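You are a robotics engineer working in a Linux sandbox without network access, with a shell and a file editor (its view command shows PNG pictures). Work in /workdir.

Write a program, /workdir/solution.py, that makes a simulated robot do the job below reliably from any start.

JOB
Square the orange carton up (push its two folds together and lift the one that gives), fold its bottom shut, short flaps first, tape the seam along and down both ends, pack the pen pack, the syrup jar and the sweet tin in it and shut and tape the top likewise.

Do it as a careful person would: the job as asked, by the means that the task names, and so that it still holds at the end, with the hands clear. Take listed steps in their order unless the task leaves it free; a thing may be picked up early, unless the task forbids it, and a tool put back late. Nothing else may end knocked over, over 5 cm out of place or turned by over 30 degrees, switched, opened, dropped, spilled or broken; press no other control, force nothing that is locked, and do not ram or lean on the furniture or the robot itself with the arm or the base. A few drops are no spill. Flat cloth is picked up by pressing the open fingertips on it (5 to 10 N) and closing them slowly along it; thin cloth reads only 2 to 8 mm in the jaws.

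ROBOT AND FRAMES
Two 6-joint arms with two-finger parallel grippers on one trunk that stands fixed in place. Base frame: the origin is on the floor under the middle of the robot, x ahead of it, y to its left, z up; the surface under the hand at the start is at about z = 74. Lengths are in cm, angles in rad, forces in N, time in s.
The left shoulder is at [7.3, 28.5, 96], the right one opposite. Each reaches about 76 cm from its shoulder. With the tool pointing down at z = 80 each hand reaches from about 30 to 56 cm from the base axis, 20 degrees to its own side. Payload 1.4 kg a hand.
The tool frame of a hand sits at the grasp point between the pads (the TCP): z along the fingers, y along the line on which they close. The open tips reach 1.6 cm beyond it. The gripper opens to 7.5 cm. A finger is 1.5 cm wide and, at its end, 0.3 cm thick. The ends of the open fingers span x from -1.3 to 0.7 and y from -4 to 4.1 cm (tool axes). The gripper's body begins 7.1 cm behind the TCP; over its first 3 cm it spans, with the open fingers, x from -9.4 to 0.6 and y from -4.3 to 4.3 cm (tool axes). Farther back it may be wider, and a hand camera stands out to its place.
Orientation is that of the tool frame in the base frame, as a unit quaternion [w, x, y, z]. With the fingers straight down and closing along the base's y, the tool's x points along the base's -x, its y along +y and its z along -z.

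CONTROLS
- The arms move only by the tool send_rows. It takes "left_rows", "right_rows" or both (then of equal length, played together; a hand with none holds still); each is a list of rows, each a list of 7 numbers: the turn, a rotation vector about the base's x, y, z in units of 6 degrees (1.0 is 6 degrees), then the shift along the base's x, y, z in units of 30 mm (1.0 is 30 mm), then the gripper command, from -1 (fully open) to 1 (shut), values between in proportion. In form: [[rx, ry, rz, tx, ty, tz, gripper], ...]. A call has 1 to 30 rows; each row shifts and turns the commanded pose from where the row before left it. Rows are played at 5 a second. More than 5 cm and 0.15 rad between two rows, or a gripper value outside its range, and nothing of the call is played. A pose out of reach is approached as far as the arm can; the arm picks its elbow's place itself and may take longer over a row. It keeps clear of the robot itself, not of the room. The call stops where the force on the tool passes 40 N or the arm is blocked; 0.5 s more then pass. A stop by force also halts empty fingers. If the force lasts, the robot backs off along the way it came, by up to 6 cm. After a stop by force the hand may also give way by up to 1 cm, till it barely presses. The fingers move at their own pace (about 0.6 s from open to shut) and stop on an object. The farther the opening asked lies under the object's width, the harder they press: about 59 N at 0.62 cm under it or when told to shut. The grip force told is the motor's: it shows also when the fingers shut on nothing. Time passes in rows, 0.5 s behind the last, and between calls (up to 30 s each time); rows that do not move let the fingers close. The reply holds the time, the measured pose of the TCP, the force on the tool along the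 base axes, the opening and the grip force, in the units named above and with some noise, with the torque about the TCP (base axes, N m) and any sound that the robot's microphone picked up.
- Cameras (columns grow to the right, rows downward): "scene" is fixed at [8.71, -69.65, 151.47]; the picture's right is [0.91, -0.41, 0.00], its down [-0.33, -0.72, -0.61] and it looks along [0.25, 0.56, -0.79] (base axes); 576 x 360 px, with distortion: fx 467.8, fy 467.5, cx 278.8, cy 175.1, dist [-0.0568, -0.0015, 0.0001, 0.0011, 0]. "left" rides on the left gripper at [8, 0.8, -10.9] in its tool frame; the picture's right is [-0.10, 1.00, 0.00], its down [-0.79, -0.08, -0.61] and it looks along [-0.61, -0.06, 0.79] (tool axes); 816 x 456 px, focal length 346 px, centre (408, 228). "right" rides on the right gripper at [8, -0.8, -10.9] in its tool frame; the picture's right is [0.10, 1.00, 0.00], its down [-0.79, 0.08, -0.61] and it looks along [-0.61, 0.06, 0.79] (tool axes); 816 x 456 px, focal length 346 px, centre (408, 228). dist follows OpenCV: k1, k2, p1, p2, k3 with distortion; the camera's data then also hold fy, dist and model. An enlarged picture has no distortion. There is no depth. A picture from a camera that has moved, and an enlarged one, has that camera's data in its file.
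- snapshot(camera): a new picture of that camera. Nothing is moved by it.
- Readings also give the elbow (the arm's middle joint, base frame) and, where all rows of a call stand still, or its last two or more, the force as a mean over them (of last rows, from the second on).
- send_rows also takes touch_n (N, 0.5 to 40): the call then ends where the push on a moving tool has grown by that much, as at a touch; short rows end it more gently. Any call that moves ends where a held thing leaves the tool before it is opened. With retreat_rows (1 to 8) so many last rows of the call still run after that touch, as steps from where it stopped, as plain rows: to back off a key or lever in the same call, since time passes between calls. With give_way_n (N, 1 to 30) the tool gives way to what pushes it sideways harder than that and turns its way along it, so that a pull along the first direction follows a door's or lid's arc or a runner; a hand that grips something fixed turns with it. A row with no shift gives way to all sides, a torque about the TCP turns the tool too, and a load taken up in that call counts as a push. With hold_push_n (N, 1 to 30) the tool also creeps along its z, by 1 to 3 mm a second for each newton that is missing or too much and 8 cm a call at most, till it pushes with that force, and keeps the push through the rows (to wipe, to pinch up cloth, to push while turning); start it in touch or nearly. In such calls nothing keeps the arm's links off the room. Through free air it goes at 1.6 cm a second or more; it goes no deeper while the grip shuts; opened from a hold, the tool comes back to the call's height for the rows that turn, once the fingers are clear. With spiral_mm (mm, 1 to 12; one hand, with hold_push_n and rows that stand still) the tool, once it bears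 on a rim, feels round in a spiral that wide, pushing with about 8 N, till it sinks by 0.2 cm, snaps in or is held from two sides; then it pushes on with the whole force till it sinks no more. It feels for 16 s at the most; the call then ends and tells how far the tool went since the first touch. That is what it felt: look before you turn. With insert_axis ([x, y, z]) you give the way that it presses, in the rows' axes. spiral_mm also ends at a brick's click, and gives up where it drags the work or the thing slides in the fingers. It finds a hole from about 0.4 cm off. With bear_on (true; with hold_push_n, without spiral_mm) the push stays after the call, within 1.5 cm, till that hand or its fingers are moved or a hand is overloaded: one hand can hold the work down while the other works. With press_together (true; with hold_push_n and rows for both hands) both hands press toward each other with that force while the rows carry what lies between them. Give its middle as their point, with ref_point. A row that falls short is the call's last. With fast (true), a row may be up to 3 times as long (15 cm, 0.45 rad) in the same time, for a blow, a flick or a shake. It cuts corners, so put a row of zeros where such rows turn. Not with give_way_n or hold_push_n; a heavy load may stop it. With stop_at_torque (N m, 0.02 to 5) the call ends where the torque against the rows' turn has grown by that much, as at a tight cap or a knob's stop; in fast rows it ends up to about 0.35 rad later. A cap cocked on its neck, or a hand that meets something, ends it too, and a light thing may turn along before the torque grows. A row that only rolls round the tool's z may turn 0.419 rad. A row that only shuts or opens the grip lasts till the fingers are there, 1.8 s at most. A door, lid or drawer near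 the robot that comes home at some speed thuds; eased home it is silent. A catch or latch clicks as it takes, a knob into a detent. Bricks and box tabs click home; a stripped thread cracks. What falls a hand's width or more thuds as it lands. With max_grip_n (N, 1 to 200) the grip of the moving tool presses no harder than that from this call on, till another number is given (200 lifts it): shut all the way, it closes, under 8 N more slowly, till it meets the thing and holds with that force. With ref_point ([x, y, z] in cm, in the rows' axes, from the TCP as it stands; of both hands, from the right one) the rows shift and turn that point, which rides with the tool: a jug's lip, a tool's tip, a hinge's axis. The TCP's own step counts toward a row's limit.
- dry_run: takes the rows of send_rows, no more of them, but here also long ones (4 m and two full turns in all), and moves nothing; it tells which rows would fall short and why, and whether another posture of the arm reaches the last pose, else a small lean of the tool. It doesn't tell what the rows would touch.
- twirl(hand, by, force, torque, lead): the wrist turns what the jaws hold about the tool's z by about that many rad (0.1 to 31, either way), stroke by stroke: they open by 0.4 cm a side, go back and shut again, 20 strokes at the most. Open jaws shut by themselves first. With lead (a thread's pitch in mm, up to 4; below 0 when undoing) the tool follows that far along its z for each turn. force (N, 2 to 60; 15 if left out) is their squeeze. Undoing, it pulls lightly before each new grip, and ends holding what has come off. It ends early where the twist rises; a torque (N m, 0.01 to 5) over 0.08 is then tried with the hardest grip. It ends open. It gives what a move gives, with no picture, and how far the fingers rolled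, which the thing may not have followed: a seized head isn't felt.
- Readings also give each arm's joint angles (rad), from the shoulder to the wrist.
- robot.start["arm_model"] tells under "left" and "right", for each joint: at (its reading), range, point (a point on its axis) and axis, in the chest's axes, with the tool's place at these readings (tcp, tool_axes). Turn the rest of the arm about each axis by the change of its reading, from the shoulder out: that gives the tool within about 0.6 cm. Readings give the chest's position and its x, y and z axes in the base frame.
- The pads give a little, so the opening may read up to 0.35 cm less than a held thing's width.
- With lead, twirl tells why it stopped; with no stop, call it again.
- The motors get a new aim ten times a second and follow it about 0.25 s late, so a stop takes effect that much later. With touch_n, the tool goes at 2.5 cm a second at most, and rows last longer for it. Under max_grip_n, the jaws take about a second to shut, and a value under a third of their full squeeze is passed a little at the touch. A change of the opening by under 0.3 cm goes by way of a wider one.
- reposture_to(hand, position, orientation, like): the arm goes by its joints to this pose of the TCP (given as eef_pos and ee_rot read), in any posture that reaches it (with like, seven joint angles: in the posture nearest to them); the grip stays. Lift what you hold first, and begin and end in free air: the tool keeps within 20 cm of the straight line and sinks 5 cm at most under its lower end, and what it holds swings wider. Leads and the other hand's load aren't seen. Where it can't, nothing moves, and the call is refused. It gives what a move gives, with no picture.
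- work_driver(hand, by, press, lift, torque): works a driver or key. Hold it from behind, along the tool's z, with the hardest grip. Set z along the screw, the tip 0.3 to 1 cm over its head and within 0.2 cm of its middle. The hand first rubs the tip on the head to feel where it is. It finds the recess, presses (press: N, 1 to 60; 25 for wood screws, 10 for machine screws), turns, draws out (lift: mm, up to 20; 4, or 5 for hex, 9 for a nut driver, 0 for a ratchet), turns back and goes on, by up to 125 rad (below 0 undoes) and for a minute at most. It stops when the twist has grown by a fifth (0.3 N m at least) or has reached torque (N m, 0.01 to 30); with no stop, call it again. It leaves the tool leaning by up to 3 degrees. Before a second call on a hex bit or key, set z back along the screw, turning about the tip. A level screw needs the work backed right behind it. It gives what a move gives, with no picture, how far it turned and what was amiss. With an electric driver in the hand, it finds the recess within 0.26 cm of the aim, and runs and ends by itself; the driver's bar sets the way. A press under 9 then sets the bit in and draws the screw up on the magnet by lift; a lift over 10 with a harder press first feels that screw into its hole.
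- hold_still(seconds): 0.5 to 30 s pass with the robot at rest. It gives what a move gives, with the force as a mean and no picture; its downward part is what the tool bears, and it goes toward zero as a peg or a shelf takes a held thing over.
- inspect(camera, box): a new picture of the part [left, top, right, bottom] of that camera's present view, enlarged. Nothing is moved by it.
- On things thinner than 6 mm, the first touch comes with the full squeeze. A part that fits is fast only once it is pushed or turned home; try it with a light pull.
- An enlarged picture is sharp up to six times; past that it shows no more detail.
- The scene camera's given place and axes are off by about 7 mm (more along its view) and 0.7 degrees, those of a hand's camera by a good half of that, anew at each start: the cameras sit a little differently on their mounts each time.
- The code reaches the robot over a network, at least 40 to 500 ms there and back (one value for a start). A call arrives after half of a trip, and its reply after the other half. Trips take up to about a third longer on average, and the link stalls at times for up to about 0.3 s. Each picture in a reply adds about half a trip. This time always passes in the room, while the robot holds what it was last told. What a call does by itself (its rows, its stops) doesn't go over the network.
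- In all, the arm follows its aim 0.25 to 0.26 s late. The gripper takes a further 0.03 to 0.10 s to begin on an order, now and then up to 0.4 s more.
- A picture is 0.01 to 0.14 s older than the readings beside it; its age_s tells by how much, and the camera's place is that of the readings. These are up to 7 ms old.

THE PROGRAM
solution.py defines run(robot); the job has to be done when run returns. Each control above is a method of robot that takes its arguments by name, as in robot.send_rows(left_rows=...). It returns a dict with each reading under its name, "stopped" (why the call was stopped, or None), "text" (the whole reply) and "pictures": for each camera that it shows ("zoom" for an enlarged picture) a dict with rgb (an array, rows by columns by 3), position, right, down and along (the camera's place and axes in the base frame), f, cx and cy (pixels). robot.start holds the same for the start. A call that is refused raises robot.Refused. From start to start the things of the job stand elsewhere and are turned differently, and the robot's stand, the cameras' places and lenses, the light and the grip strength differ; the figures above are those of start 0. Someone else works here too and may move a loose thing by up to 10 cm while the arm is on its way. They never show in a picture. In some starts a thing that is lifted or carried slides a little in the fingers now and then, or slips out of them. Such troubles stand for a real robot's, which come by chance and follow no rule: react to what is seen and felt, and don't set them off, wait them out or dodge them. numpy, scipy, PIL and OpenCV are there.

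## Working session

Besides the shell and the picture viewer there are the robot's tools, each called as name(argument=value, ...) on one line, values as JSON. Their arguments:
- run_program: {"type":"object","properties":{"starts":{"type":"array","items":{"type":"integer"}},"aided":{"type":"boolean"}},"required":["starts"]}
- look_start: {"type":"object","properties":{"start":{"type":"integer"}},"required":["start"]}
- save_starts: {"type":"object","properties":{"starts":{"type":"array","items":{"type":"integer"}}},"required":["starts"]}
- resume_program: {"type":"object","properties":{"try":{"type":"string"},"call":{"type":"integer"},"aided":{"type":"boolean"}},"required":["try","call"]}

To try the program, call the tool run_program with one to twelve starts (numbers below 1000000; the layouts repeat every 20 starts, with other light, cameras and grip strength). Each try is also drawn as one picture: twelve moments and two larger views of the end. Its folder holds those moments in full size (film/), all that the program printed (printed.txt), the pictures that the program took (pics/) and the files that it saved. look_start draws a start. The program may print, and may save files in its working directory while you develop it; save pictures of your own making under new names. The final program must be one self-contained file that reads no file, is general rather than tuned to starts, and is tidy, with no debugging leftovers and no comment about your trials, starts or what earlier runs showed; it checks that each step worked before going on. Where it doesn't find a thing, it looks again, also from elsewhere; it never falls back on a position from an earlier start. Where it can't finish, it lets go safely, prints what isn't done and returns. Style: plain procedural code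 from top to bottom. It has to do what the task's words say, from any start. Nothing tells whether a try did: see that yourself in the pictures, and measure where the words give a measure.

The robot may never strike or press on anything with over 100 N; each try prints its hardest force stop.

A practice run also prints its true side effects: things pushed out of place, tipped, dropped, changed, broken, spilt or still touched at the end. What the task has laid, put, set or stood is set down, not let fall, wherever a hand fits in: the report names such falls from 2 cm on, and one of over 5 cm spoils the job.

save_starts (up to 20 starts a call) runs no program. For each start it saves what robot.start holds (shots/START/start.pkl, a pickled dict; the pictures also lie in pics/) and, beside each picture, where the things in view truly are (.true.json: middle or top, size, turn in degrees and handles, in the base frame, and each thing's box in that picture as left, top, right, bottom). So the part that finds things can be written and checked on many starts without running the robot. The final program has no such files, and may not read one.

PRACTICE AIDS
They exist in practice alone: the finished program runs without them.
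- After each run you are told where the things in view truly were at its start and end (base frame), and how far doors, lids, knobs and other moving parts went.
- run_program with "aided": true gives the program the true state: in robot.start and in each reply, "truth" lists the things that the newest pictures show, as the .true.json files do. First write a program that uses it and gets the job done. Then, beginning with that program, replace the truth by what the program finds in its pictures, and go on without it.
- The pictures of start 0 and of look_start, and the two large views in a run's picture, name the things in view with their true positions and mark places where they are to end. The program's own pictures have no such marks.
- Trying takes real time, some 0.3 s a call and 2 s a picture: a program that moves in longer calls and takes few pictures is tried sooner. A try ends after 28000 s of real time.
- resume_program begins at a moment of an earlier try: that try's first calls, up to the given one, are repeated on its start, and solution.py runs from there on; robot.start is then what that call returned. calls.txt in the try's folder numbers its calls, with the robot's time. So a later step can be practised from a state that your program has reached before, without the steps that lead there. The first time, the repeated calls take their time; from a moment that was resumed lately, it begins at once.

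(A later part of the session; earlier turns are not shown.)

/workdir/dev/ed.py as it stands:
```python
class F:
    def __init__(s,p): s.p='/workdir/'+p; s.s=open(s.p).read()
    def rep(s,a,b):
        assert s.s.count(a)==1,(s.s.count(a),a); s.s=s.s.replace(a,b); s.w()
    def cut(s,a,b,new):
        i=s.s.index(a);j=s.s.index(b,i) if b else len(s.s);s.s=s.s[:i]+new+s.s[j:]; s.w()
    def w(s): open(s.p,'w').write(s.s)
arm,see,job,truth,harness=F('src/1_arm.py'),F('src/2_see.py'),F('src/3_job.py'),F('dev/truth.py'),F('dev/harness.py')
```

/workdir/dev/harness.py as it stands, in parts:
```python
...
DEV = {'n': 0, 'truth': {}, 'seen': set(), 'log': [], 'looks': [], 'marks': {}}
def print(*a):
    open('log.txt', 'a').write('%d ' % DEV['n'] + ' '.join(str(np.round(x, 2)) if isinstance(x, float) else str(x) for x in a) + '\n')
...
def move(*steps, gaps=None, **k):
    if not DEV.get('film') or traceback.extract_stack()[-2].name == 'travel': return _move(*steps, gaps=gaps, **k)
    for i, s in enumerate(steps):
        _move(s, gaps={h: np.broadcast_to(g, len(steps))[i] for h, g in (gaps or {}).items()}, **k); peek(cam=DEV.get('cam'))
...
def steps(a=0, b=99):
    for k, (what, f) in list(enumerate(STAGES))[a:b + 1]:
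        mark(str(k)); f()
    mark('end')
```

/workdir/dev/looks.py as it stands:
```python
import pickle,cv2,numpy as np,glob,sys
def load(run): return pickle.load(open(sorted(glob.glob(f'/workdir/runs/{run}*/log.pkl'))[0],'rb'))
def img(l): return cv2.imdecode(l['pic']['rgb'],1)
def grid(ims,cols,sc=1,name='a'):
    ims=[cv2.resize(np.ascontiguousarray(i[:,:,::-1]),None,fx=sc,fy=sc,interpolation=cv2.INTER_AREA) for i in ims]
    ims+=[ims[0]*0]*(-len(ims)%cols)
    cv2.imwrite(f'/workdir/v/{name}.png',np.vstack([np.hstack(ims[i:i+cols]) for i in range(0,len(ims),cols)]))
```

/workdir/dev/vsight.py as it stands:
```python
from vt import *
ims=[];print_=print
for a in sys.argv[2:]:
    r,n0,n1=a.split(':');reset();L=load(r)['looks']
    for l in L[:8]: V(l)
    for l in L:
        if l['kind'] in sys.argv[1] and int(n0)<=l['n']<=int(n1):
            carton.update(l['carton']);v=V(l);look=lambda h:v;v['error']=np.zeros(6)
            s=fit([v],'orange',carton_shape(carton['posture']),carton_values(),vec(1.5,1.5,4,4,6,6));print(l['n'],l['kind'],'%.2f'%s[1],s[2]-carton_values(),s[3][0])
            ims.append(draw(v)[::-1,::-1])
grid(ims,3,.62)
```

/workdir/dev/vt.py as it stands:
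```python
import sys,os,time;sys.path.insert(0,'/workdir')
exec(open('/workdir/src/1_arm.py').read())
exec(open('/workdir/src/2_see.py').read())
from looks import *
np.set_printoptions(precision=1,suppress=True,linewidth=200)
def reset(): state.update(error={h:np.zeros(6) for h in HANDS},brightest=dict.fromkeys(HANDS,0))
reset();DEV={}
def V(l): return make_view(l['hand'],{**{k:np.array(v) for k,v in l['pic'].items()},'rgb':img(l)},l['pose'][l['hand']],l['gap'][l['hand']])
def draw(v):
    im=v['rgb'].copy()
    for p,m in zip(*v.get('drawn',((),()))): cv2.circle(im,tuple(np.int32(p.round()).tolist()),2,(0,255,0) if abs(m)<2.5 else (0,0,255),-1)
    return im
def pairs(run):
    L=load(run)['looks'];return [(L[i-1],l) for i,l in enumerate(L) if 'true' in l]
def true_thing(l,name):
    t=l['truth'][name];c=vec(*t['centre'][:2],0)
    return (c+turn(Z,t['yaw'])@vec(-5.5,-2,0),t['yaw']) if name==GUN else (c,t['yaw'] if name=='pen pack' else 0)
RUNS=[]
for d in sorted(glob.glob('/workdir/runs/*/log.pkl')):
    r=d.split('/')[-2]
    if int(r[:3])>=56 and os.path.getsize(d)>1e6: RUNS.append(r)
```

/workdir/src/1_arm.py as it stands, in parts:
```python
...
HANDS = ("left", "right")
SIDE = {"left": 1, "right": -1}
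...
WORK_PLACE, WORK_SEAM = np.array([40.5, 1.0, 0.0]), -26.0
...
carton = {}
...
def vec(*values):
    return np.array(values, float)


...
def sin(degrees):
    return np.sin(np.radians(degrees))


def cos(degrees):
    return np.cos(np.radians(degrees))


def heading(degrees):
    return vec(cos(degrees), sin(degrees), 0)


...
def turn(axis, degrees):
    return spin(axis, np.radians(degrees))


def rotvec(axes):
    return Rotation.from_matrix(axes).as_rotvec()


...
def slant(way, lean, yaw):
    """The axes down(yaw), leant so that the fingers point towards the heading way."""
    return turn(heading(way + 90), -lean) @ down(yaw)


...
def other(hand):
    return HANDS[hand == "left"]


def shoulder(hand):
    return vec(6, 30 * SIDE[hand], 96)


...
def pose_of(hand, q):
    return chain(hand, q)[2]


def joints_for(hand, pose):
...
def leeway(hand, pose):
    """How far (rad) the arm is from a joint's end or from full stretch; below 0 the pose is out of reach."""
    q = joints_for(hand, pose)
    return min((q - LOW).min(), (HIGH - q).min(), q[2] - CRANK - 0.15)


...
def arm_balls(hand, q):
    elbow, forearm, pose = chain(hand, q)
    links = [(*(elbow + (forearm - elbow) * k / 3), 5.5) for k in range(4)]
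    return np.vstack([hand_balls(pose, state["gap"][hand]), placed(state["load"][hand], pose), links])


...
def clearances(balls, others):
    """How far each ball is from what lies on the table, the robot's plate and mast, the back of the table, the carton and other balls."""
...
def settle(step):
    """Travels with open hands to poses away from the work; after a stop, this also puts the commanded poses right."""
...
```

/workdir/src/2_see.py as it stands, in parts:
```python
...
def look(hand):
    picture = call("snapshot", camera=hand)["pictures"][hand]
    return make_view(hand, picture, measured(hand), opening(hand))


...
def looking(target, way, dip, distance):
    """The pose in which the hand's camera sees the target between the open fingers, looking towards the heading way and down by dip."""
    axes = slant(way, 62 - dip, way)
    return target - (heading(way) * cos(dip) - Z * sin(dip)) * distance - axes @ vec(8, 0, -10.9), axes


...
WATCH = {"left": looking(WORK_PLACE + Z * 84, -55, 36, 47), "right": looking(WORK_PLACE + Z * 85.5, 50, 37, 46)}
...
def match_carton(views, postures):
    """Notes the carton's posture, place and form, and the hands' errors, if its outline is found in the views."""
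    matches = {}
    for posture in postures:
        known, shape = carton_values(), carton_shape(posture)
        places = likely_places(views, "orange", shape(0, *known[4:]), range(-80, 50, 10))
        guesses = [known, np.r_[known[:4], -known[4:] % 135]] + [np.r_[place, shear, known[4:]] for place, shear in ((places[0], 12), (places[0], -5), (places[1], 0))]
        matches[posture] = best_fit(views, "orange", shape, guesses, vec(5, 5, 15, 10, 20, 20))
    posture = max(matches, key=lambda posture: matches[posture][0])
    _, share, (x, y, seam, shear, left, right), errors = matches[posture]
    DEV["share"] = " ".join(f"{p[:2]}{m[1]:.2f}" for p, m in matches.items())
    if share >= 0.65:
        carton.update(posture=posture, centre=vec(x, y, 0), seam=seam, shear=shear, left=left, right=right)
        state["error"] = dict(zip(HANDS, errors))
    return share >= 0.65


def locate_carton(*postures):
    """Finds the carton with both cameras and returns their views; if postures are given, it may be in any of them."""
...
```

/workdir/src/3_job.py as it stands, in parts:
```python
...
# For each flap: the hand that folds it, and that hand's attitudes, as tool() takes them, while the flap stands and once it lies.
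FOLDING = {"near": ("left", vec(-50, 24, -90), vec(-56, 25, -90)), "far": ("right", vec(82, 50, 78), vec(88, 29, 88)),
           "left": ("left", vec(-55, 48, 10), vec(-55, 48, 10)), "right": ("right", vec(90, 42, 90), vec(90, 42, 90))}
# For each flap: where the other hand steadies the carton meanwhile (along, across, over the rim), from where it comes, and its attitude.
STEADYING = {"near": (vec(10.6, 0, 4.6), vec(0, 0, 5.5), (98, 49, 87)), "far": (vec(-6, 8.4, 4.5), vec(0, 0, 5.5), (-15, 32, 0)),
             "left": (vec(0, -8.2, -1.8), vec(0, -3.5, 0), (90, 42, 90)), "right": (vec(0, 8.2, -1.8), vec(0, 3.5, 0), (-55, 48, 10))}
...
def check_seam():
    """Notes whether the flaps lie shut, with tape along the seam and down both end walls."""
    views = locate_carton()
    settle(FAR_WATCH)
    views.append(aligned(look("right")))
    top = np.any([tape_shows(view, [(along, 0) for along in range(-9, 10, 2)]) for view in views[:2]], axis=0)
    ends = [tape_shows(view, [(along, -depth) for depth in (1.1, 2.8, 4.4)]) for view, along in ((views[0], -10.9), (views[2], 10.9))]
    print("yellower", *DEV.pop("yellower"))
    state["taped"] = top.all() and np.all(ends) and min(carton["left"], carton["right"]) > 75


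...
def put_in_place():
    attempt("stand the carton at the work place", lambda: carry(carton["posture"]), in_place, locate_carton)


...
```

```bash
cd /workdir && cat > /tmp/g.py <<'E'
from vt import *
import pickle
R=pickle.load(open('/tmp/herr.pkl','rb'));T=turn(Z,-26)
def jac(h,p):
    q=joints_for(h,p);a=pose_of(h,q)
    return np.array([np.r_[np.degrees(rotvec(b[1]@a[1].T))@T,(b[0]-a[0])@T] for b in (pose_of(h,q+np.radians(n)) for n in np.eye(6)*.01)]).T*100
h='right';res={}
for r,o in R.items():
    g=lambda kind:[(np.r_[p[1]@x[:3]@T,p[1]@x[3:]@T],jac(h,p)) for k,n,sh,x,p in o if k==(kind,h,'inverted') and sh>.6]
    e,J=g('locate_carton')[1]; W=np.diag([1,1,1,3,3,3.])
    dq=np.linalg.lstsq(np.vstack([W@J,np.eye(6)/3]),np.r_[W@e,np.zeros(6)],rcond=None)[0]
    s=r[-2:]+f' {dq}'
    for kind in ('shut_flap','crease'):
        e,J=g(kind)[0]; res.setdefault(kind,[]).append((e,e-J@dq)); s+=f' | {(e-J@dq)}'
    print(' '.join(s.split()))
for k,v in res.items(): print(k,np.std(v,0),np.mean(v,0))
E
./py /tmp/g.py
```

```text
21 [ 3.5 -3.1 0.4 -2.2 1.6 1.5] | [-1.9 -3.8 -4.7 0.7 -1.6 -1.4] | [ 4.1 -1.4 -0.6 1.2 -1.2 -2. ]
25 [-0.9 1.5 -0.4 3. -0.7 1.1] | [ 1.7 -0.9 -2.4 -0.1 0.7 0.1] | [ 3.5 0.3 4.9 1. -0.1 -0.1]
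44 [ 0.6 -0.2 -0.6 0.7 -0.8 2. ] | [-1.1 -1.9 -3.3 0.1 -0.3 -0.8] | [ 3. 0.3 2.4 1.3 -1.7 -0.9]
46 [ 1.3 -1.4 -0.2 0.2 0.8 1.6] | [-0. -1.9 -1.1 0.2 0.1 -1.3] | [ 1. -0.1 3.8 1.2 -0.3 -1.1]
47 [ 0.5 1.8 -1.3 1.6 1.6 2.4] | [-0.1 -0.8 -1.5 -0.4 -0.3 0.2] | [ 3.4 0.8 2.6 1. -1.7 -0.2]
49 [ 0.1 0.5 -1.3 1.1 -1.2 3.6] | [-1.4 -1.6 -3.2 -0.3 -0. -0.2] | [ 2. 0.3 3.3 1. -0.4 -0.4]
50 [ 2.8 -1.5 -0.8 -1.2 0.4 2.4] | [-1.1 -3. -2.5 0.8 -1.6 -0.8] | [ 1.9 -0.6 2.3 1.4 -0.3 -1.1]
51 [-0.1 2.2 -1.4 2.9 -0.1 3.1] | [ 0.3 -0.6 -2.7 -0.3 0.4 0.1] | [ 2.2 0.8 1.9 0.6 -1.4 0. ]
52 [ 1. 1.8 -0.4 -0.7 1.4 1.7] | [ 0.5 -1.4 -3. -0.5 -0.8 1.2] | [2. 0.2 3. 0.4 0.6 0.6]
53 [ 1.8 0.5 -1.9 0.2 2. 1.8] | [-0.6 -1.8 -3.7 -0.2 -1. -0.3] | [ 4.1 0.2 2.5 1. -0.7 -0.8]
54 [ 1.8 0.8 -1.5 1.1 2.7 1.8] | [ 0.7 -1.4 -1.7 0.3 -0.6 -0.2] | [ 1.6 -0.1 3.7 1.2 0.2 -0.3]
shut_flap [[1.1 3.  1.1 0.3 0.2 1. ]
 [1.  0.9 1.  0.4 0.7 0.7]] [[-0.5 -0.5 -3.4 -0.8  0.1 -0.2]
 [-0.3 -1.7 -2.7  0.  -0.4 -0.3]]
crease [[2.3 2.6 1.2 0.4 1.1 0.8]
 [1.  0.6 1.3 0.3 0.8 0.7]] [[ 2.5  0.8  1.8  0.3 -0.2 -0.5]
 [ 2.6  0.1  2.7  1.  -0.6 -0.6]]
```

```bash
cd /workdir && ./py dev/vsight.py sighted 079_start25:69:69 079_start47:90:90 079_start46:138:158 079_start51:109:109 079_start51:460:480 | sed 's/  */ /g'
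```

```text
69 sighted 0.75 [ 0.9 0.5 3.5 6.6 -0. -0.3] [-7.3 0.3 4.6 0.5 -0.7 1.9]
90 sighted 0.35 [ 0.4 -0.2 -1.3 2.4 -0. 0.7] [-0.4 1.9 0.1 -0.1 -0. -0.3]
138 sighted 0.57 [-0.5 -0.7 3.7 0.8 -0. -8.6] [-1.8 2.8 2.5 0.5 -0.2 0.8]
158 sighted 0.83 [-0.9 -0.3 4.6 -1.7 0. -9.6] [-1.8 5.4 4.3 0.8 -0.1 0.9]
109 sighted 0.76 [-0.2 -0.7 0.6 9.4 0. -5.6] [-5.4 0.3 1.8 0.9 -0.6 2.1]
```

View /workdir/v/a.png

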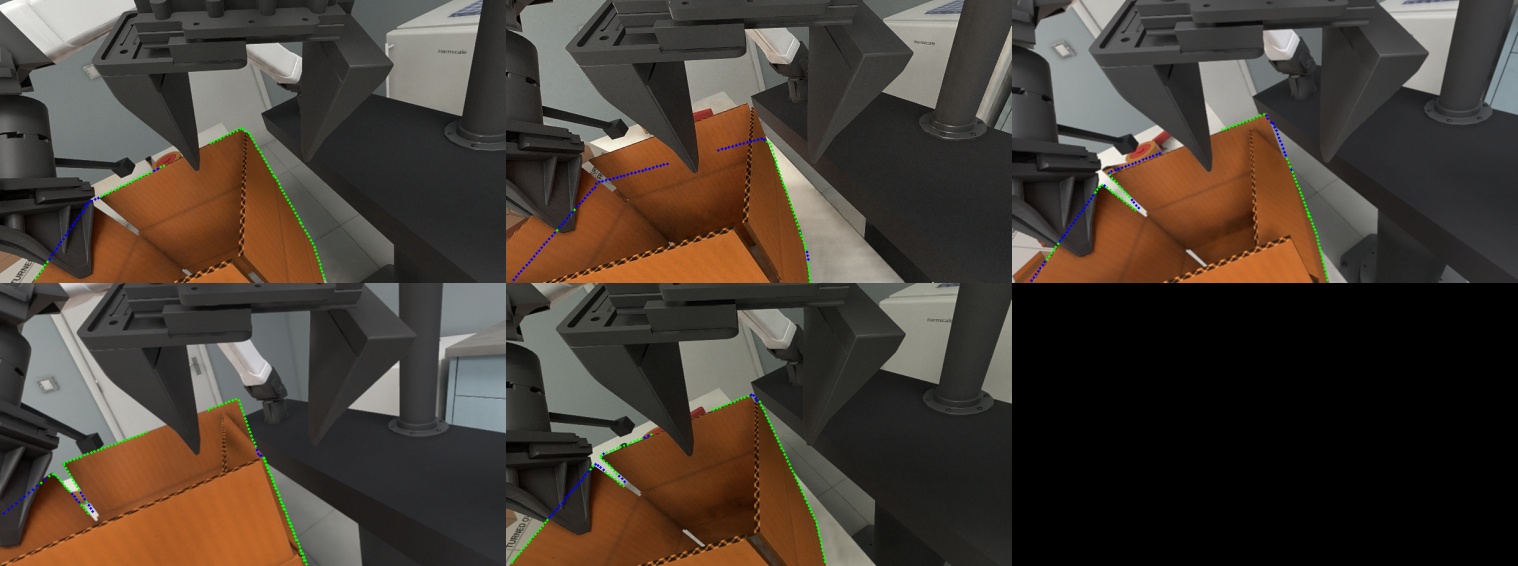

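```bash
cd /workdir && cat > /tmp/g.py <<'E'
from vt import *
import pickle
R=pickle.load(open('/tmp/herr.pkl','rb'))
def jac(h,p):
    q=joints_for(h,p);a=pose_of(h,q)
    return np.array([np.r_[np.degrees(rotvec(b[1]@a[1].T))@p[1],(b[0]-a[0])@p[1]] for b in (pose_of(h,q+np.radians(n)) for n in np.eye(6)*.01)]).T*100
h='right';kinds=('locate_carton','shut_flap','crease')
E=np.array([[np.median([x for k,n,sh,x,p in o if k==(kind,h,'inverted')],0) for kind in kinds] for o in R.values()])
P=[[p for k,n,sh,x,p in R['079_start21'] if k==(kind,h,'inverted')][0] for kind in kinds]
for p in P: print(np.degrees(joints_for(h,p)).round(),p[0])
print('mean',E.mean(0)); E=(E-E.mean(0)).reshape(len(E),-1); W=np.tile([1,1,1,2.5,2.5,2.5],3)
print('raw',E.std(0))
for name,J in (('joint',np.vstack([jac(h,p) for p in P])),('tool',np.vstack([np.eye(6)]*3)),('base',np.vstack([np.kron(np.eye(2),p[1].T) for p in P]))):
    d=np.linalg.lstsq(J*W[:,None],(E*W).T,rcond=None)[0]; r=E-(J@d).T; print(name,r.std(0),(r*W).std().round(2))
    if name=='joint': print(d, d.std(1)); print(np.corrcoef(d))
E
./py /tmp/g.py
```

```text
[ 30. -20. 102.  74.  81. -18.] [ 24.6 -17.8 106.4]
[ 23.  33.  60.  45.  62. -23.] [ 52.9  -3.6 103.6]
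[ 28.  25.  65.  55.  74. -39.] [ 47.9  -5.3 103.7]
mean [[ 0.4  0.5  1.1 -0.3  0.4 -0.2]
 [ 3.1  0.3  1.8  0.2  0.8  0.1]
 [-1.3 -2.7 -0.7  0.5 -0.2  0.3]]
raw [1.5 2.7 1.6 0.5 0.4 0.4 1.5 1.4 2.7 0.8 0.4 0.6 2.4 2.1 2.  1.3 0.3 0.5]
joint [0.5 0.7 0.5 0.3 0.4 0.3 0.7 0.7 0.6 0.4 0.2 0.4 0.7 0.9 0.6 0.5 0.2 0.4] 0.78
[[ 1.8 -1.6 -1.   0.3 -0.9 -0.5  1.  -1.   0.7  0.5  0.6]
 [-4.3  2.2 -0.6 -0.5  0.9  0.3 -1.4  2.1  0.7 -0.4  1.1]
 [ 4.3 -1.3  0.9  0.  -0.4 -0.7  0.4 -1.5 -0.1  0.  -1.5]
 [-5.3  2.9 -0.1 -0.3  1.7  0.7 -2.   3.4 -0.9 -1.   0.9]
 [ 2.2 -2.  -1.7 -0.   0.2 -1.5 -0.  -0.7  0.9  1.1  1.6]
 [-0.1 -1.  -0.4 -1.4  0.3  1.9 -0.7  1.4  0.6  0.2 -0.7]] [1.  1.7 1.6 2.3 1.3 1. ]
[[ 1.  -0.7  0.6 -0.9  0.8 -0.2]
 [-0.7  1.  -0.9  1.  -0.5  0.2]
 [ 0.6 -0.9  1.  -0.9  0.4 -0.1]
 [-0.9  1.  -0.9  1.  -0.6  0.2]
 [ 0.8 -0.5  0.4 -0.6  1.  -0.1]
 [-0.2  0.2 -0.1  0.2 -0.1  1. ]]
tool [0.7 0.8 0.6 0.4 0.2 0.2 0.5 0.9 0.8 0.3 0.1 0.4 0.8 0.7 0.6 0.5 0.2 0.3] 0.75
base [0.6 0.6 0.5 0.3 0.2 0.3 0.6 0.9 0.5 0.2 0.1 0.5 0.5 0.7 0.6 0.5 0.2 0.3] 0.74
```

```bash
cd /workdir && cat > /tmp/e.py <<'E'
from ed import *
job.rep("vec(-56, 25, -90)","vec(-65, 22, -90)")
job.rep("vec(0, 0, 5.5), (98, 49, 87))","vec(0, 0, 5.5), (90, 48, 90))")
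see.rep("""[known, np.r_[known[:4], -known[4:] % 135]] +""","""[known] +""")
job.rep('''    views = locate_carton()
    settle(FAR''','''    carton.update(left=90, right=90)
    views = locate_carton()
    settle(FAR''')
E
./py /tmp/e.py; cat > /tmp/c.py <<'E'
def cal_poses(hand):
    rnd=np.random.default_rng(1); C=[]
    oth=np.vstack([arm_balls(other(hand),joints_for(other(hand),(vec(30,-45*SIDE[hand],105),slant(0,20,0)))),[(*shoulder(h),3) for h in HANDS]])
    while len(C)<150:
        way,dip,dist,roll=rnd.uniform(-130,130),rnd.uniform(5,85),rnd.uniform(33,48),rnd.uniform(-70,70)
        t=WORK_PLACE+Z*88; ax=heading(way)*cos(dip)-Z*sin(dip); p=looking(t,way,dip,dist); R=turn(ax,roll); p=(t+R@(p[0]-t),R@p[1])
        if leeway(hand,p)>.15 and clearances(arm_balls(hand,joints_for(hand,p)),oth).min()>4: C.append(p)
    Q=np.array([joints_for(hand,p) for p in C]); S=[0]
    while len(S)<16: S.append(np.linalg.norm(Q[:,None]-Q[S],axis=2).min(1).argmax())
    O=[S.pop(0)]
    while S: O.append(S.pop(int(np.argmin([np.linalg.norm(Q[s]-Q[O[-1]]) for s in S]))))
    return [C[i] for i in O]
E
(echo "from full import *"; cat /tmp/c.py; echo "
for h in HANDS:
    Q=np.degrees([joints_for(h,p) for p in cal_poses(h)]); P=np.array([p[0] for p in cal_poses(h)]); print(Q.min(0),Q.max(0),P.min(0),P.max(0))") > /tmp/g.py; ./py /tmp/g.py
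(cat /tmp/c.py; cat <<'E'
def experiment():
    steps(0,3); put_in_place(); locate_carton()
    def cal(hand): look(hand)
    for hand in HANDS:
        settle({other(hand):(vec(30,-45*SIDE[hand],105),slant(0,20,0))})
        for k,p in enumerate([WATCH[hand]]+cal_poses(hand)):
            try:
                settle({hand:p}); q=joints_for(hand,p)
                for s in (1,-1)[:1+(k%2==0)]:
                    move({hand:pose_of(hand,q-s*vec(.04,.04,.04,.12,.12,.12))},{hand:p},pace=1.5); cal(hand); DEV['looks'][-1]['dir']=s
            except Trouble as t: print('Trouble',t)
E
) | ./mk
```

```text
[ -98.7  -76.    81.3   -7.    45.2 -102. ] [ 25.6  21.3 165.   78.2 157.7 103.1] [12.1 -4.4 91.3] [ 43.8  30.9 107.7]
[-16.6 -58.3  74.5  -2.7  38.2 -95.4] [ 82.5  23.2 161.5  78.3 134.4 103. ] [ 17.7 -25.1  91.8] [ 39.8   6.9 112.5]
```

run_program(starts=[21,25,54,47], aided=true)

```text
start 21: the program ran to its end; ended at 402 s after 209 calls; force stops 0; side effects: none; picture: runs/080_start21/film.png
truly, at the start (base frame, cm): orange carton middle [40.6, -15.3, 74.2], turned -101.0 degrees; pen pack middle [53.8, 8.3, 75.1], turned -105.0 degrees; orange carton inside top [35.7, -14.3, 81.8], turned -101.0 degrees; syrup jar middle [54.1, 28.2, 75.9], turned 59.0 degrees; sweet tin middle [42.8, 4.9, 75.4], turned -177.0 degrees; orange carton left bottom flap middle [32.3, -10.6, 74.8], turned to 0.0 degrees (shut 90.0, open 0.0); orange carton left wall middle [41.1, -12.3, 74.8], turned to 2.0 degrees (shut 90.0, open 0.0); orange carton front bottom flap middle [31.4, -13.5, 74.2], turned to 0.0 degrees (shut 90.0, open 0.0); orange carton back bottom flap middle [28.5, -28.2, 75.1], turned to 0.0 degrees (shut 90.0, open 0.0);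 orange carton back wall middle [37.8, -30.0, 75.1], turned to 178.0 degrees (shut 90.0, open 0.0); orange carton left top flap middle [50.0, -14.0, 74.8], turned to 0.0 degrees (shut 90.0, open 0.0); orange carton front top flap middle [49.8, -17.0, 74.2], turned to 0.0 degrees (shut 90.0, open 0.0); orange carton right bottom flap middle [28.4, -31.3, 74.4], turned to -0.0 degrees (shut 90.0, open 0.0); orange carton right wall middle [37.2, -33.0, 74.4], turned to 2.0 degrees (shut 90.0, open 0.0); orange carton back top flap middle [47.0, -31.7, 75.1], turned to 0.0 degrees (shut 90.0, open 0.0); orange carton right top flap middle [46.0, -34.6, 74.4], turned to -0.0 degrees (shut 90.0, open 0.0)
truly, at the end (base frame, cm): orange carton middle [44.0, 8.1, 87.1], turned 157.0 degrees; pen pack middle [40.4, 28.8, 75.1], turned 2.0 degrees; orange carton back bottom flap middle [36.0, -5.0, 96.5], turned to 0.0 degrees (shut 90.0, open 0.0); orange carton back wall middle [36.0, -5.0, 87.1], turned to 99.1 degrees (shut 90.0, open 0.0); orange carton back top flap middle [36.0, -4.9, 77.8], turned to 1.4 degrees (shut 90.0, open 0.0); orange carton right bottom flap middle [30.2, 5.7, 96.1], turned to 0.5 degrees (shut 90.0, open 0.0); orange carton right wall middle [30.1, 5.7, 87.1], turned to 80.9 degrees (shut 90.0, open 0.0); orange carton left bottom flap middle [49.8, -2.6, 96.1], turned to 0.0 degrees (shut 90.0, open 0.0); orange carton left wall middle [49.8, -2.6, 87.1], turned to 80.9 degrees (shut 90.0, open 0.0); orange carton right top flap middle [30.2, 5.7, 78.2], turned to 0.1 degrees (shut 90.0, open 0.0); orange carton front bottom flap middle [44.0, 8.0, 96.5], turned to 1.4 degrees (shut 90.0, open 0.0); orange carton left top flap middle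 [49.8, -2.6, 78.2], turned to 0.0 degrees (shut 90.0, open 0.0); orange carton front top flap middle [44.0, 8.1, 77.8], turned to 0.8 degrees (shut 90.0, open 0.0); red tape gun middle [47.3, -56.0, 76.9], turned 23.0 degrees
truly, parts that move: orange carton left bottom flap turns from 90 (shut) to 0 (open) degrees: 0 at the start, 0 to 0 on the way, 0 at the end; orange carton left wall turns from 90 (shut) to 0 (open) degrees: 2 at the start, 2 to 130 on the way, 80.9 at the end; orange carton front bottom flap turns from 90 (shut) to 0 (open) degrees: 0 at the start, 0 to 1.4 on the way, 1.4 at the end; orange carton back bottom flap turns from 90 (shut) to 0 (open) degrees: 0 at the start, 0 to 0 on the way, 0 at the end; orange carton back wall turns from 90 (shut) to 0 (open) degrees: 178 at the start, 50 to 178 on the way, 99.1 at the end; orange carton left top flap turns from 90 (shut) to 0 (open) degrees: 0 at the start, 0 to 0 on the way, 0 at the end; orange carton front top flap turns from 90 (shut) to 0 (open) degrees: 0 at the start, 0 to 1.7 on the way, 0.8 at the end; orange carton right bottom flap turns from 90 (shut) to 0 (open) degrees: -0 at the start, -0 to 0.5 on the way, 0.5 at the end

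start 25: the program ran to its end; ended at 375 s after 206 calls; force stops 0; side effects: none; picture: runs/080_start25/film.png
truly, at the start (base frame, cm): orange carton middle [48.9, -13.7, 74.2], turned -81.0 degrees; pen pack middle [61.1, 6.4, 75.1], turned -178.0 degrees; orange carton inside top [44.0, -14.5, 81.8], turned -81.0 degrees; syrup jar middle [50.7, 20.3, 75.9], turned 130.0 degrees; sweet tin middle [47.5, 2.7, 75.4], turned -25.0 degrees; orange carton left bottom flap middle [39.6, -12.2, 74.8], turned to 0.0 degrees (shut 90.0, open 0.0); orange carton front bottom flap middle [39.7, -15.2, 74.2], turned to 0.0 degrees (shut 90.0, open 0.0); orange carton back bottom flap middle [42.1, -30.0, 75.1], turned to 0.0 degrees (shut 90.0, open 0.0); orange carton left wall middle [48.5, -10.7, 74.8], turned to 2.0 degrees (shut 90.0, open 0.0); orange carton back wall middle [51.3, -28.5, 75.1], turned to 178.0 degrees (shut 90.0, open 0.0); orange carton left top flap middle [57.3, -9.3, 74.8], turned to 0.0 degrees (shut 90.0, open 0.0); orange carton front top flap middle [58.2, -12.2, 74.2], turned to 0.0 degrees (shut 90.0, open 0.0); orange carton back top flap middle [60.6, -27.0, 75.1], turned to 0.0 degrees (shut 90.0, open 0.0)
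truly, at the end (base frame, cm): orange carton middle [43.2, 8.2, 87.1], turned 159.0 degrees; pen pack middle [39.6, 20.1, 75.1], turned -179.0 degrees; syrup jar middle [50.7, 20.3, 75.9], turned 130.0 degrees; sweet tin middle [57.0, 16.3, 75.4], turned -6.0 degrees; orange carton back bottom flap middle [38.2, -6.4, 96.5], turned to 0.1 degrees (shut 90.0, open 0.0); orange carton back wall middle [38.2, -6.4, 87.1], turned to 87.8 degrees (shut 90.0, open 0.0); orange carton right bottom flap middle [30.8, 4.7, 96.1], turned to 0.9 degrees (shut 90.0, open 0.0); orange carton back top flap middle [38.2, -6.4, 77.8], turned to 0.0 degrees (shut 90.0, open 0.0); orange carton right wall middle [30.7, 4.7, 87.1], turned to 92.2 degrees (shut 90.0, open 0.0); orange carton left bottom flap middle [50.7, -2.9, 96.1], turned to 0.0 degrees (shut 90.0, open 0.0); orange carton left wall middle [50.7, -2.9, 87.1], turned to 92.2 degrees (shut 90.0, open 0.0); orange carton right top flap middle [30.7, 4.7, 78.2], turned to 0.2 degrees (shut 90.0, open 0.0); orange carton front bottom flap middle [43.2, 8.1, 96.5], turned to 0.4 degrees (shut 90.0, open 0.0); orange carton left top flap middle [50.7, -2.9, 78.2], turned to 0.0 degrees (shut 90.0, open 0.0); orange carton front top flap middle [43.2, 8.1, 77.8], turned to 0.3 degrees (shut 90.0, open 0.0)
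truly, parts that move: orange carton left bottom flap turns from 90 (shut) to 0 (open) degrees: 0 at the start, 0 to 0 on the way, 0 at the end; orange carton front bottom flap turns from 90 (shut) to 0 (open) degrees: 0 at the start, 0 to 0.4 on the way, 0.4 at the end; orange carton back bottom flap turns from 90 (shut) to 0 (open) degrees: 0 at the start, 0 to 0.1 on the way, 0.1 at the end; orange carton left wall turns from 90 (shut) to 0 (open) degrees: 2 at the start, 2 to 127.1 on the way, 92.2 at the end; orange carton back wall turns from 90 (shut) to 0 (open) degrees: 178 at the start, 52.9 to 178 on the way, 87.8 at the end; orange carton left top flap turns from 90 (shut) to 0 (open) degrees: 0 at the start, 0 to 0 on the way, 0 at the end; orange carton front top flap turns from 90 (shut) to 0 (open) degrees: 0 at the start, 0 to 0.3 on the way, 0.3 at the end; orange carton back top flap turns from 90 (shut) to 0 (open) degrees: 0 at the start, 0 to 0 on the way, 0 at the end

start 54: the program ran to its end; ended at 396 s after 214 calls; force stops 0; side effects: none; picture: runs/080_start54/film.png
truly, at the start (base frame, cm): orange carton middle [36.0, -16.6, 74.2], turned -67.0 degrees; pen pack middle [28.6, 19.0, 75.1], turned -68.0 degrees; orange carton inside top [31.4, -18.5, 81.8], turned -67.0 degrees; syrup jar middle [30.8, 4.4, 75.9], turned -83.0 degrees; sweet tin middle [38.6, 5.8, 75.4], turned -115.0 degrees; orange carton back bottom flap middle [33.1, -34.1, 75.1], turned to 0.0 degrees (shut 90.0, open 0.0); orange carton front bottom flap middle [27.3, -20.2, 74.2], turned to 0.0 degrees (shut 90.0, open 0.0); orange carton left bottom flap middle [26.5, -17.3, 74.8], turned to 0.0 degrees (shut 90.0, open 0.0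); orange carton back wall middle [41.7, -30.5, 75.1], turned to 178.0 degrees (shut 90.0, open 0.0); orange carton right bottom flap middle [34.6, -36.7, 74.4], turned to -0.0 degrees (shut 90.0, open 0.0); orange carton left wall middle [34.8, -13.9, 74.8], turned to 2.0 degrees (shut 90.0, open 0.0); orange carton right wall middle [42.9, -33.3, 74.4], turned to 2.0 degrees (shut 90.0, open 0.0); orange carton back top flap middle [50.4, -26.9, 75.1], turned to 0.0 degrees (shut 90.0, open 0.0); orange carton front top flap middle [44.7, -13.0, 74.2], turned to 0.0 degrees (shut 90.0, open 0.0); orange carton left top flap middle [43.1, -10.4, 74.8], turned to 0.0 degrees (shut 90.0, open 0.0); red tape gun middle [35.8, -58.5, 76.9], turned 19.0 degrees
truly, at the end (base frame, cm): orange carton middle [42.7, 8.4, 87.1], turned 153.0 degrees; pen pack middle [41.7, 20.2, 75.1], turned 0.0 degrees; syrup jar middle [29.9, 20.2, 75.9], turned -58.0 degrees; orange carton back bottom flap middle [37.0, -5.8, 96.5], turned to 0.7 degrees (shut 90.0, open 0.0); orange carton back wall middle [37.0, -5.9, 87.1], turned to 84.5 degrees (shut 90.0, open 0.0); orange carton back top flap middle [37.0, -5.9, 77.8], turned to -0.6 degrees (shut 90.0, open 0.0); orange carton right bottom flap middle [30.4, 6.1, 96.1], turned to 0.3 degrees (shut 90.0, open 0.0); orange carton left bottom flap middle [49.4, -3.6, 96.1], turned to 0.0 degrees (shut 90.0, open 0.0); orange carton right wall middle [30.3, 6.1, 87.1], turned to 95.5 degrees (shut 90.0, open 0.0); orange carton left wall middle [49.4, -3.6, 87.1], turned to 95.5 degrees (shut 90.0, open 0.0); orange carton right top flap middle [30.4, 6.1, 78.2], turned to 0.4 degrees (shut 90.0, open 0.0); orange carton front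 bottom flap middle [42.7, 8.3, 96.5], turned to 1.4 degrees (shut 90.0, open 0.0); orange carton left top flap middle [49.4, -3.6, 78.2], turned to 0.0 degrees (shut 90.0, open 0.0); red tape gun middle [35.8, -58.5, 76.9], turned 19.0 degrees; orange carton front top flap middle [42.7, 8.4, 77.8], turned to 0.6 degrees (shut 90.0, open 0.0); leaflet middle [66.8, -19.1, 87.3], turned -88.0 degrees
truly, parts that move: orange carton back bottom flap turns from 90 (shut) to 0 (open) degrees: 0 at the start, 0 to 0.7 on the way, 0.7 at the end; orange carton front bottom flap turns from 90 (shut) to 0 (open) degrees: 0 at the start, 0 to 1.9 on the way, 1.4 at the end; orange carton left bottom flap turns from 90 (shut) to 0 (open) degrees: 0 at the start, 0 to 0 on the way, 0 at the end; orange carton back wall turns from 90 (shut) to 0 (open) degrees: 178 at the start, 50.2 to 178 on the way, 84.5 at the end; orange carton right bottom flap turns from 90 (shut) to 0 (open) degrees: -0 at the start, -0 to 0.3 on the way, 0.3 at the end; orange carton left wall turns from 90 (shut) to 0 (open) degrees: 2 at the start, 2 to 129.8 on the way, 95.5 at the end; orange carton right wall turns from 90 (shut) to 0 (open) degrees: 2 at the start, 2 to 129.8 on the way, 95.5 at the end; orange carton back top flap turns from 90 (shut) to 0 (open) degrees: 0 at the start, -1.3 to 0 on the way, -0.6 at the end

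start 47: the program ran to its end; ended at 453 s after 261 calls; force stops 0; side effects: none; picture: runs/080_start47/film.png
truly, at the start (base frame, cm): pen pack middle [39.1, -0.4, 75.1], turned -37.0 degrees; orange carton inside top [23.8, -23.8, 81.8], turned -70.0 degrees; syrup jar middle [26.9, 6.9, 75.9], turned 147.0 degrees; sweet tin middle [53.7, 8.9, 75.4], turned 131.0 degrees; orange carton left wall middle [27.5, -19.3, 74.8], turned to 2.0 degrees (shut 90.0, open 0.0); orange carton back wall middle [33.6, -36.2, 75.1], turned to 178.0 degrees (shut 90.0, open 0.0); orange carton front bottom flap middle [19.7, -25.4, 74.2], turned to 0.0 degrees (shut 90.0, open 0.0); orange carton left bottom flap middle [19.0, -22.4, 74.8], turned to 0.0 degrees (shut 90.0, open 0.0); orange carton back bottom flap middle [24.8, -39.4, 75.1], turned to 0.0 degrees (shut 90.0, open 0.0); orange carton front top flap middle [37.3, -18.9, 74.2], turned to 0.0 degrees (shut 90.0, open 0.0); orange carton left top flap middle [35.9, -16.2, 74.8], turned to 0.0 degrees (shut 90.0, open 0.0); orange carton back top flap middle [42.4, -33.0, 75.1], turned to 0.0 degrees (shut 90.0, open 0.0); leaflet middle [63.9, -21.9, 87.3], turned -97.0 degrees
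truly, at the end (base frame, cm): orange carton middle [44.4, 8.2, 87.1], turned 154.0 degrees; pen pack middle [42.4, 20.9, 75.1], turned 0.0 degrees; orange carton inside top [41.0, 1.3, 92.1], turned 154.0 degrees; syrup jar middle [30.0, 21.0, 75.9], turned 176.0 degrees; sweet tin middle [57.2, 21.1, 75.4], turned 145.0 degrees; orange carton back bottom flap middle [37.6, -5.6, 96.5], turned to 0.1 degrees (shut 90.0, open 0.0); orange carton back wall middle [37.6, -5.6, 87.1], turned to 90.3 degrees (shut 90.0, open 0.0); orange carton back top flap middle [37.6, -5.6, 77.8], turned to 0.1 degrees (shut 90.0, open 0.0); orange carton right bottom flap middle [31.4, 6.0, 96.1], turned to 0.1 degrees (shut 90.0, open 0.0); orange carton right wall middle [31.4, 6.0, 87.1], turned to 89.7 degrees (shut 90.0, open 0.0); orange carton left bottom flap middle [50.6, -3.4, 96.1], turned to 0.3 degrees (shut 90.0, open 0.0); orange carton left wall middle [50.6, -3.4, 87.1], turned to 89.7 degrees (shut 90.0, open 0.0); orange carton right top flap middle [31.4, 6.0, 78.2], turned to 0.8 degrees (shut 90.0, open 0.0); orange carton front bottom flap middle [44.3, 8.2, 96.5], turned to 0.0 degrees (shut 90.0, open 0.0); orange carton left top flap middle [50.6, -3.3, 78.2], turned to 0.3 degrees (shut 90.0, open 0.0); leaflet middle [64.4, -22.0, 87.3], turned -96.0 degrees
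truly, parts that move: orange carton left wall turns from 90 (shut) to 0 (open) degrees: 2 at the start, 2 to 135 on the way, 89.7 at the end; orange carton back wall turns from 90 (shut) to 0 (open) degrees: 178 at the start, 45 to 178 on the way, 90.3 at the end; orange carton front bottom flap turns from 90 (shut) to 0 (open) degrees: 0 at the start, 0 to 0 on the way, 0 at the end; orange carton left bottom flap turns from 90 (shut) to 0 (open) degrees: 0 at the start, 0 to 0.4 on the way, 0.3 at the end; orange carton back bottom flap turns from 90 (shut) to 0 (open) degrees: 0 at the start, 0 to 0.2 on the way, 0.1 at the end; orange carton front top flap turns from 90 (shut) to 0 (open) degrees: 0 at the start, 0 to 0.8 on the way, 0.8 at the end; orange carton left top flap turns from 90 (shut) to 0 (open) degrees: 0 at the start, 0 to 0.4 on the way, 0.3 at the end; orange carton back top flap turns from 90 (shut) to 0 (open) degrees: 0 at the start, -0.4 to 0.1 on the way, 0.1 at the end
```

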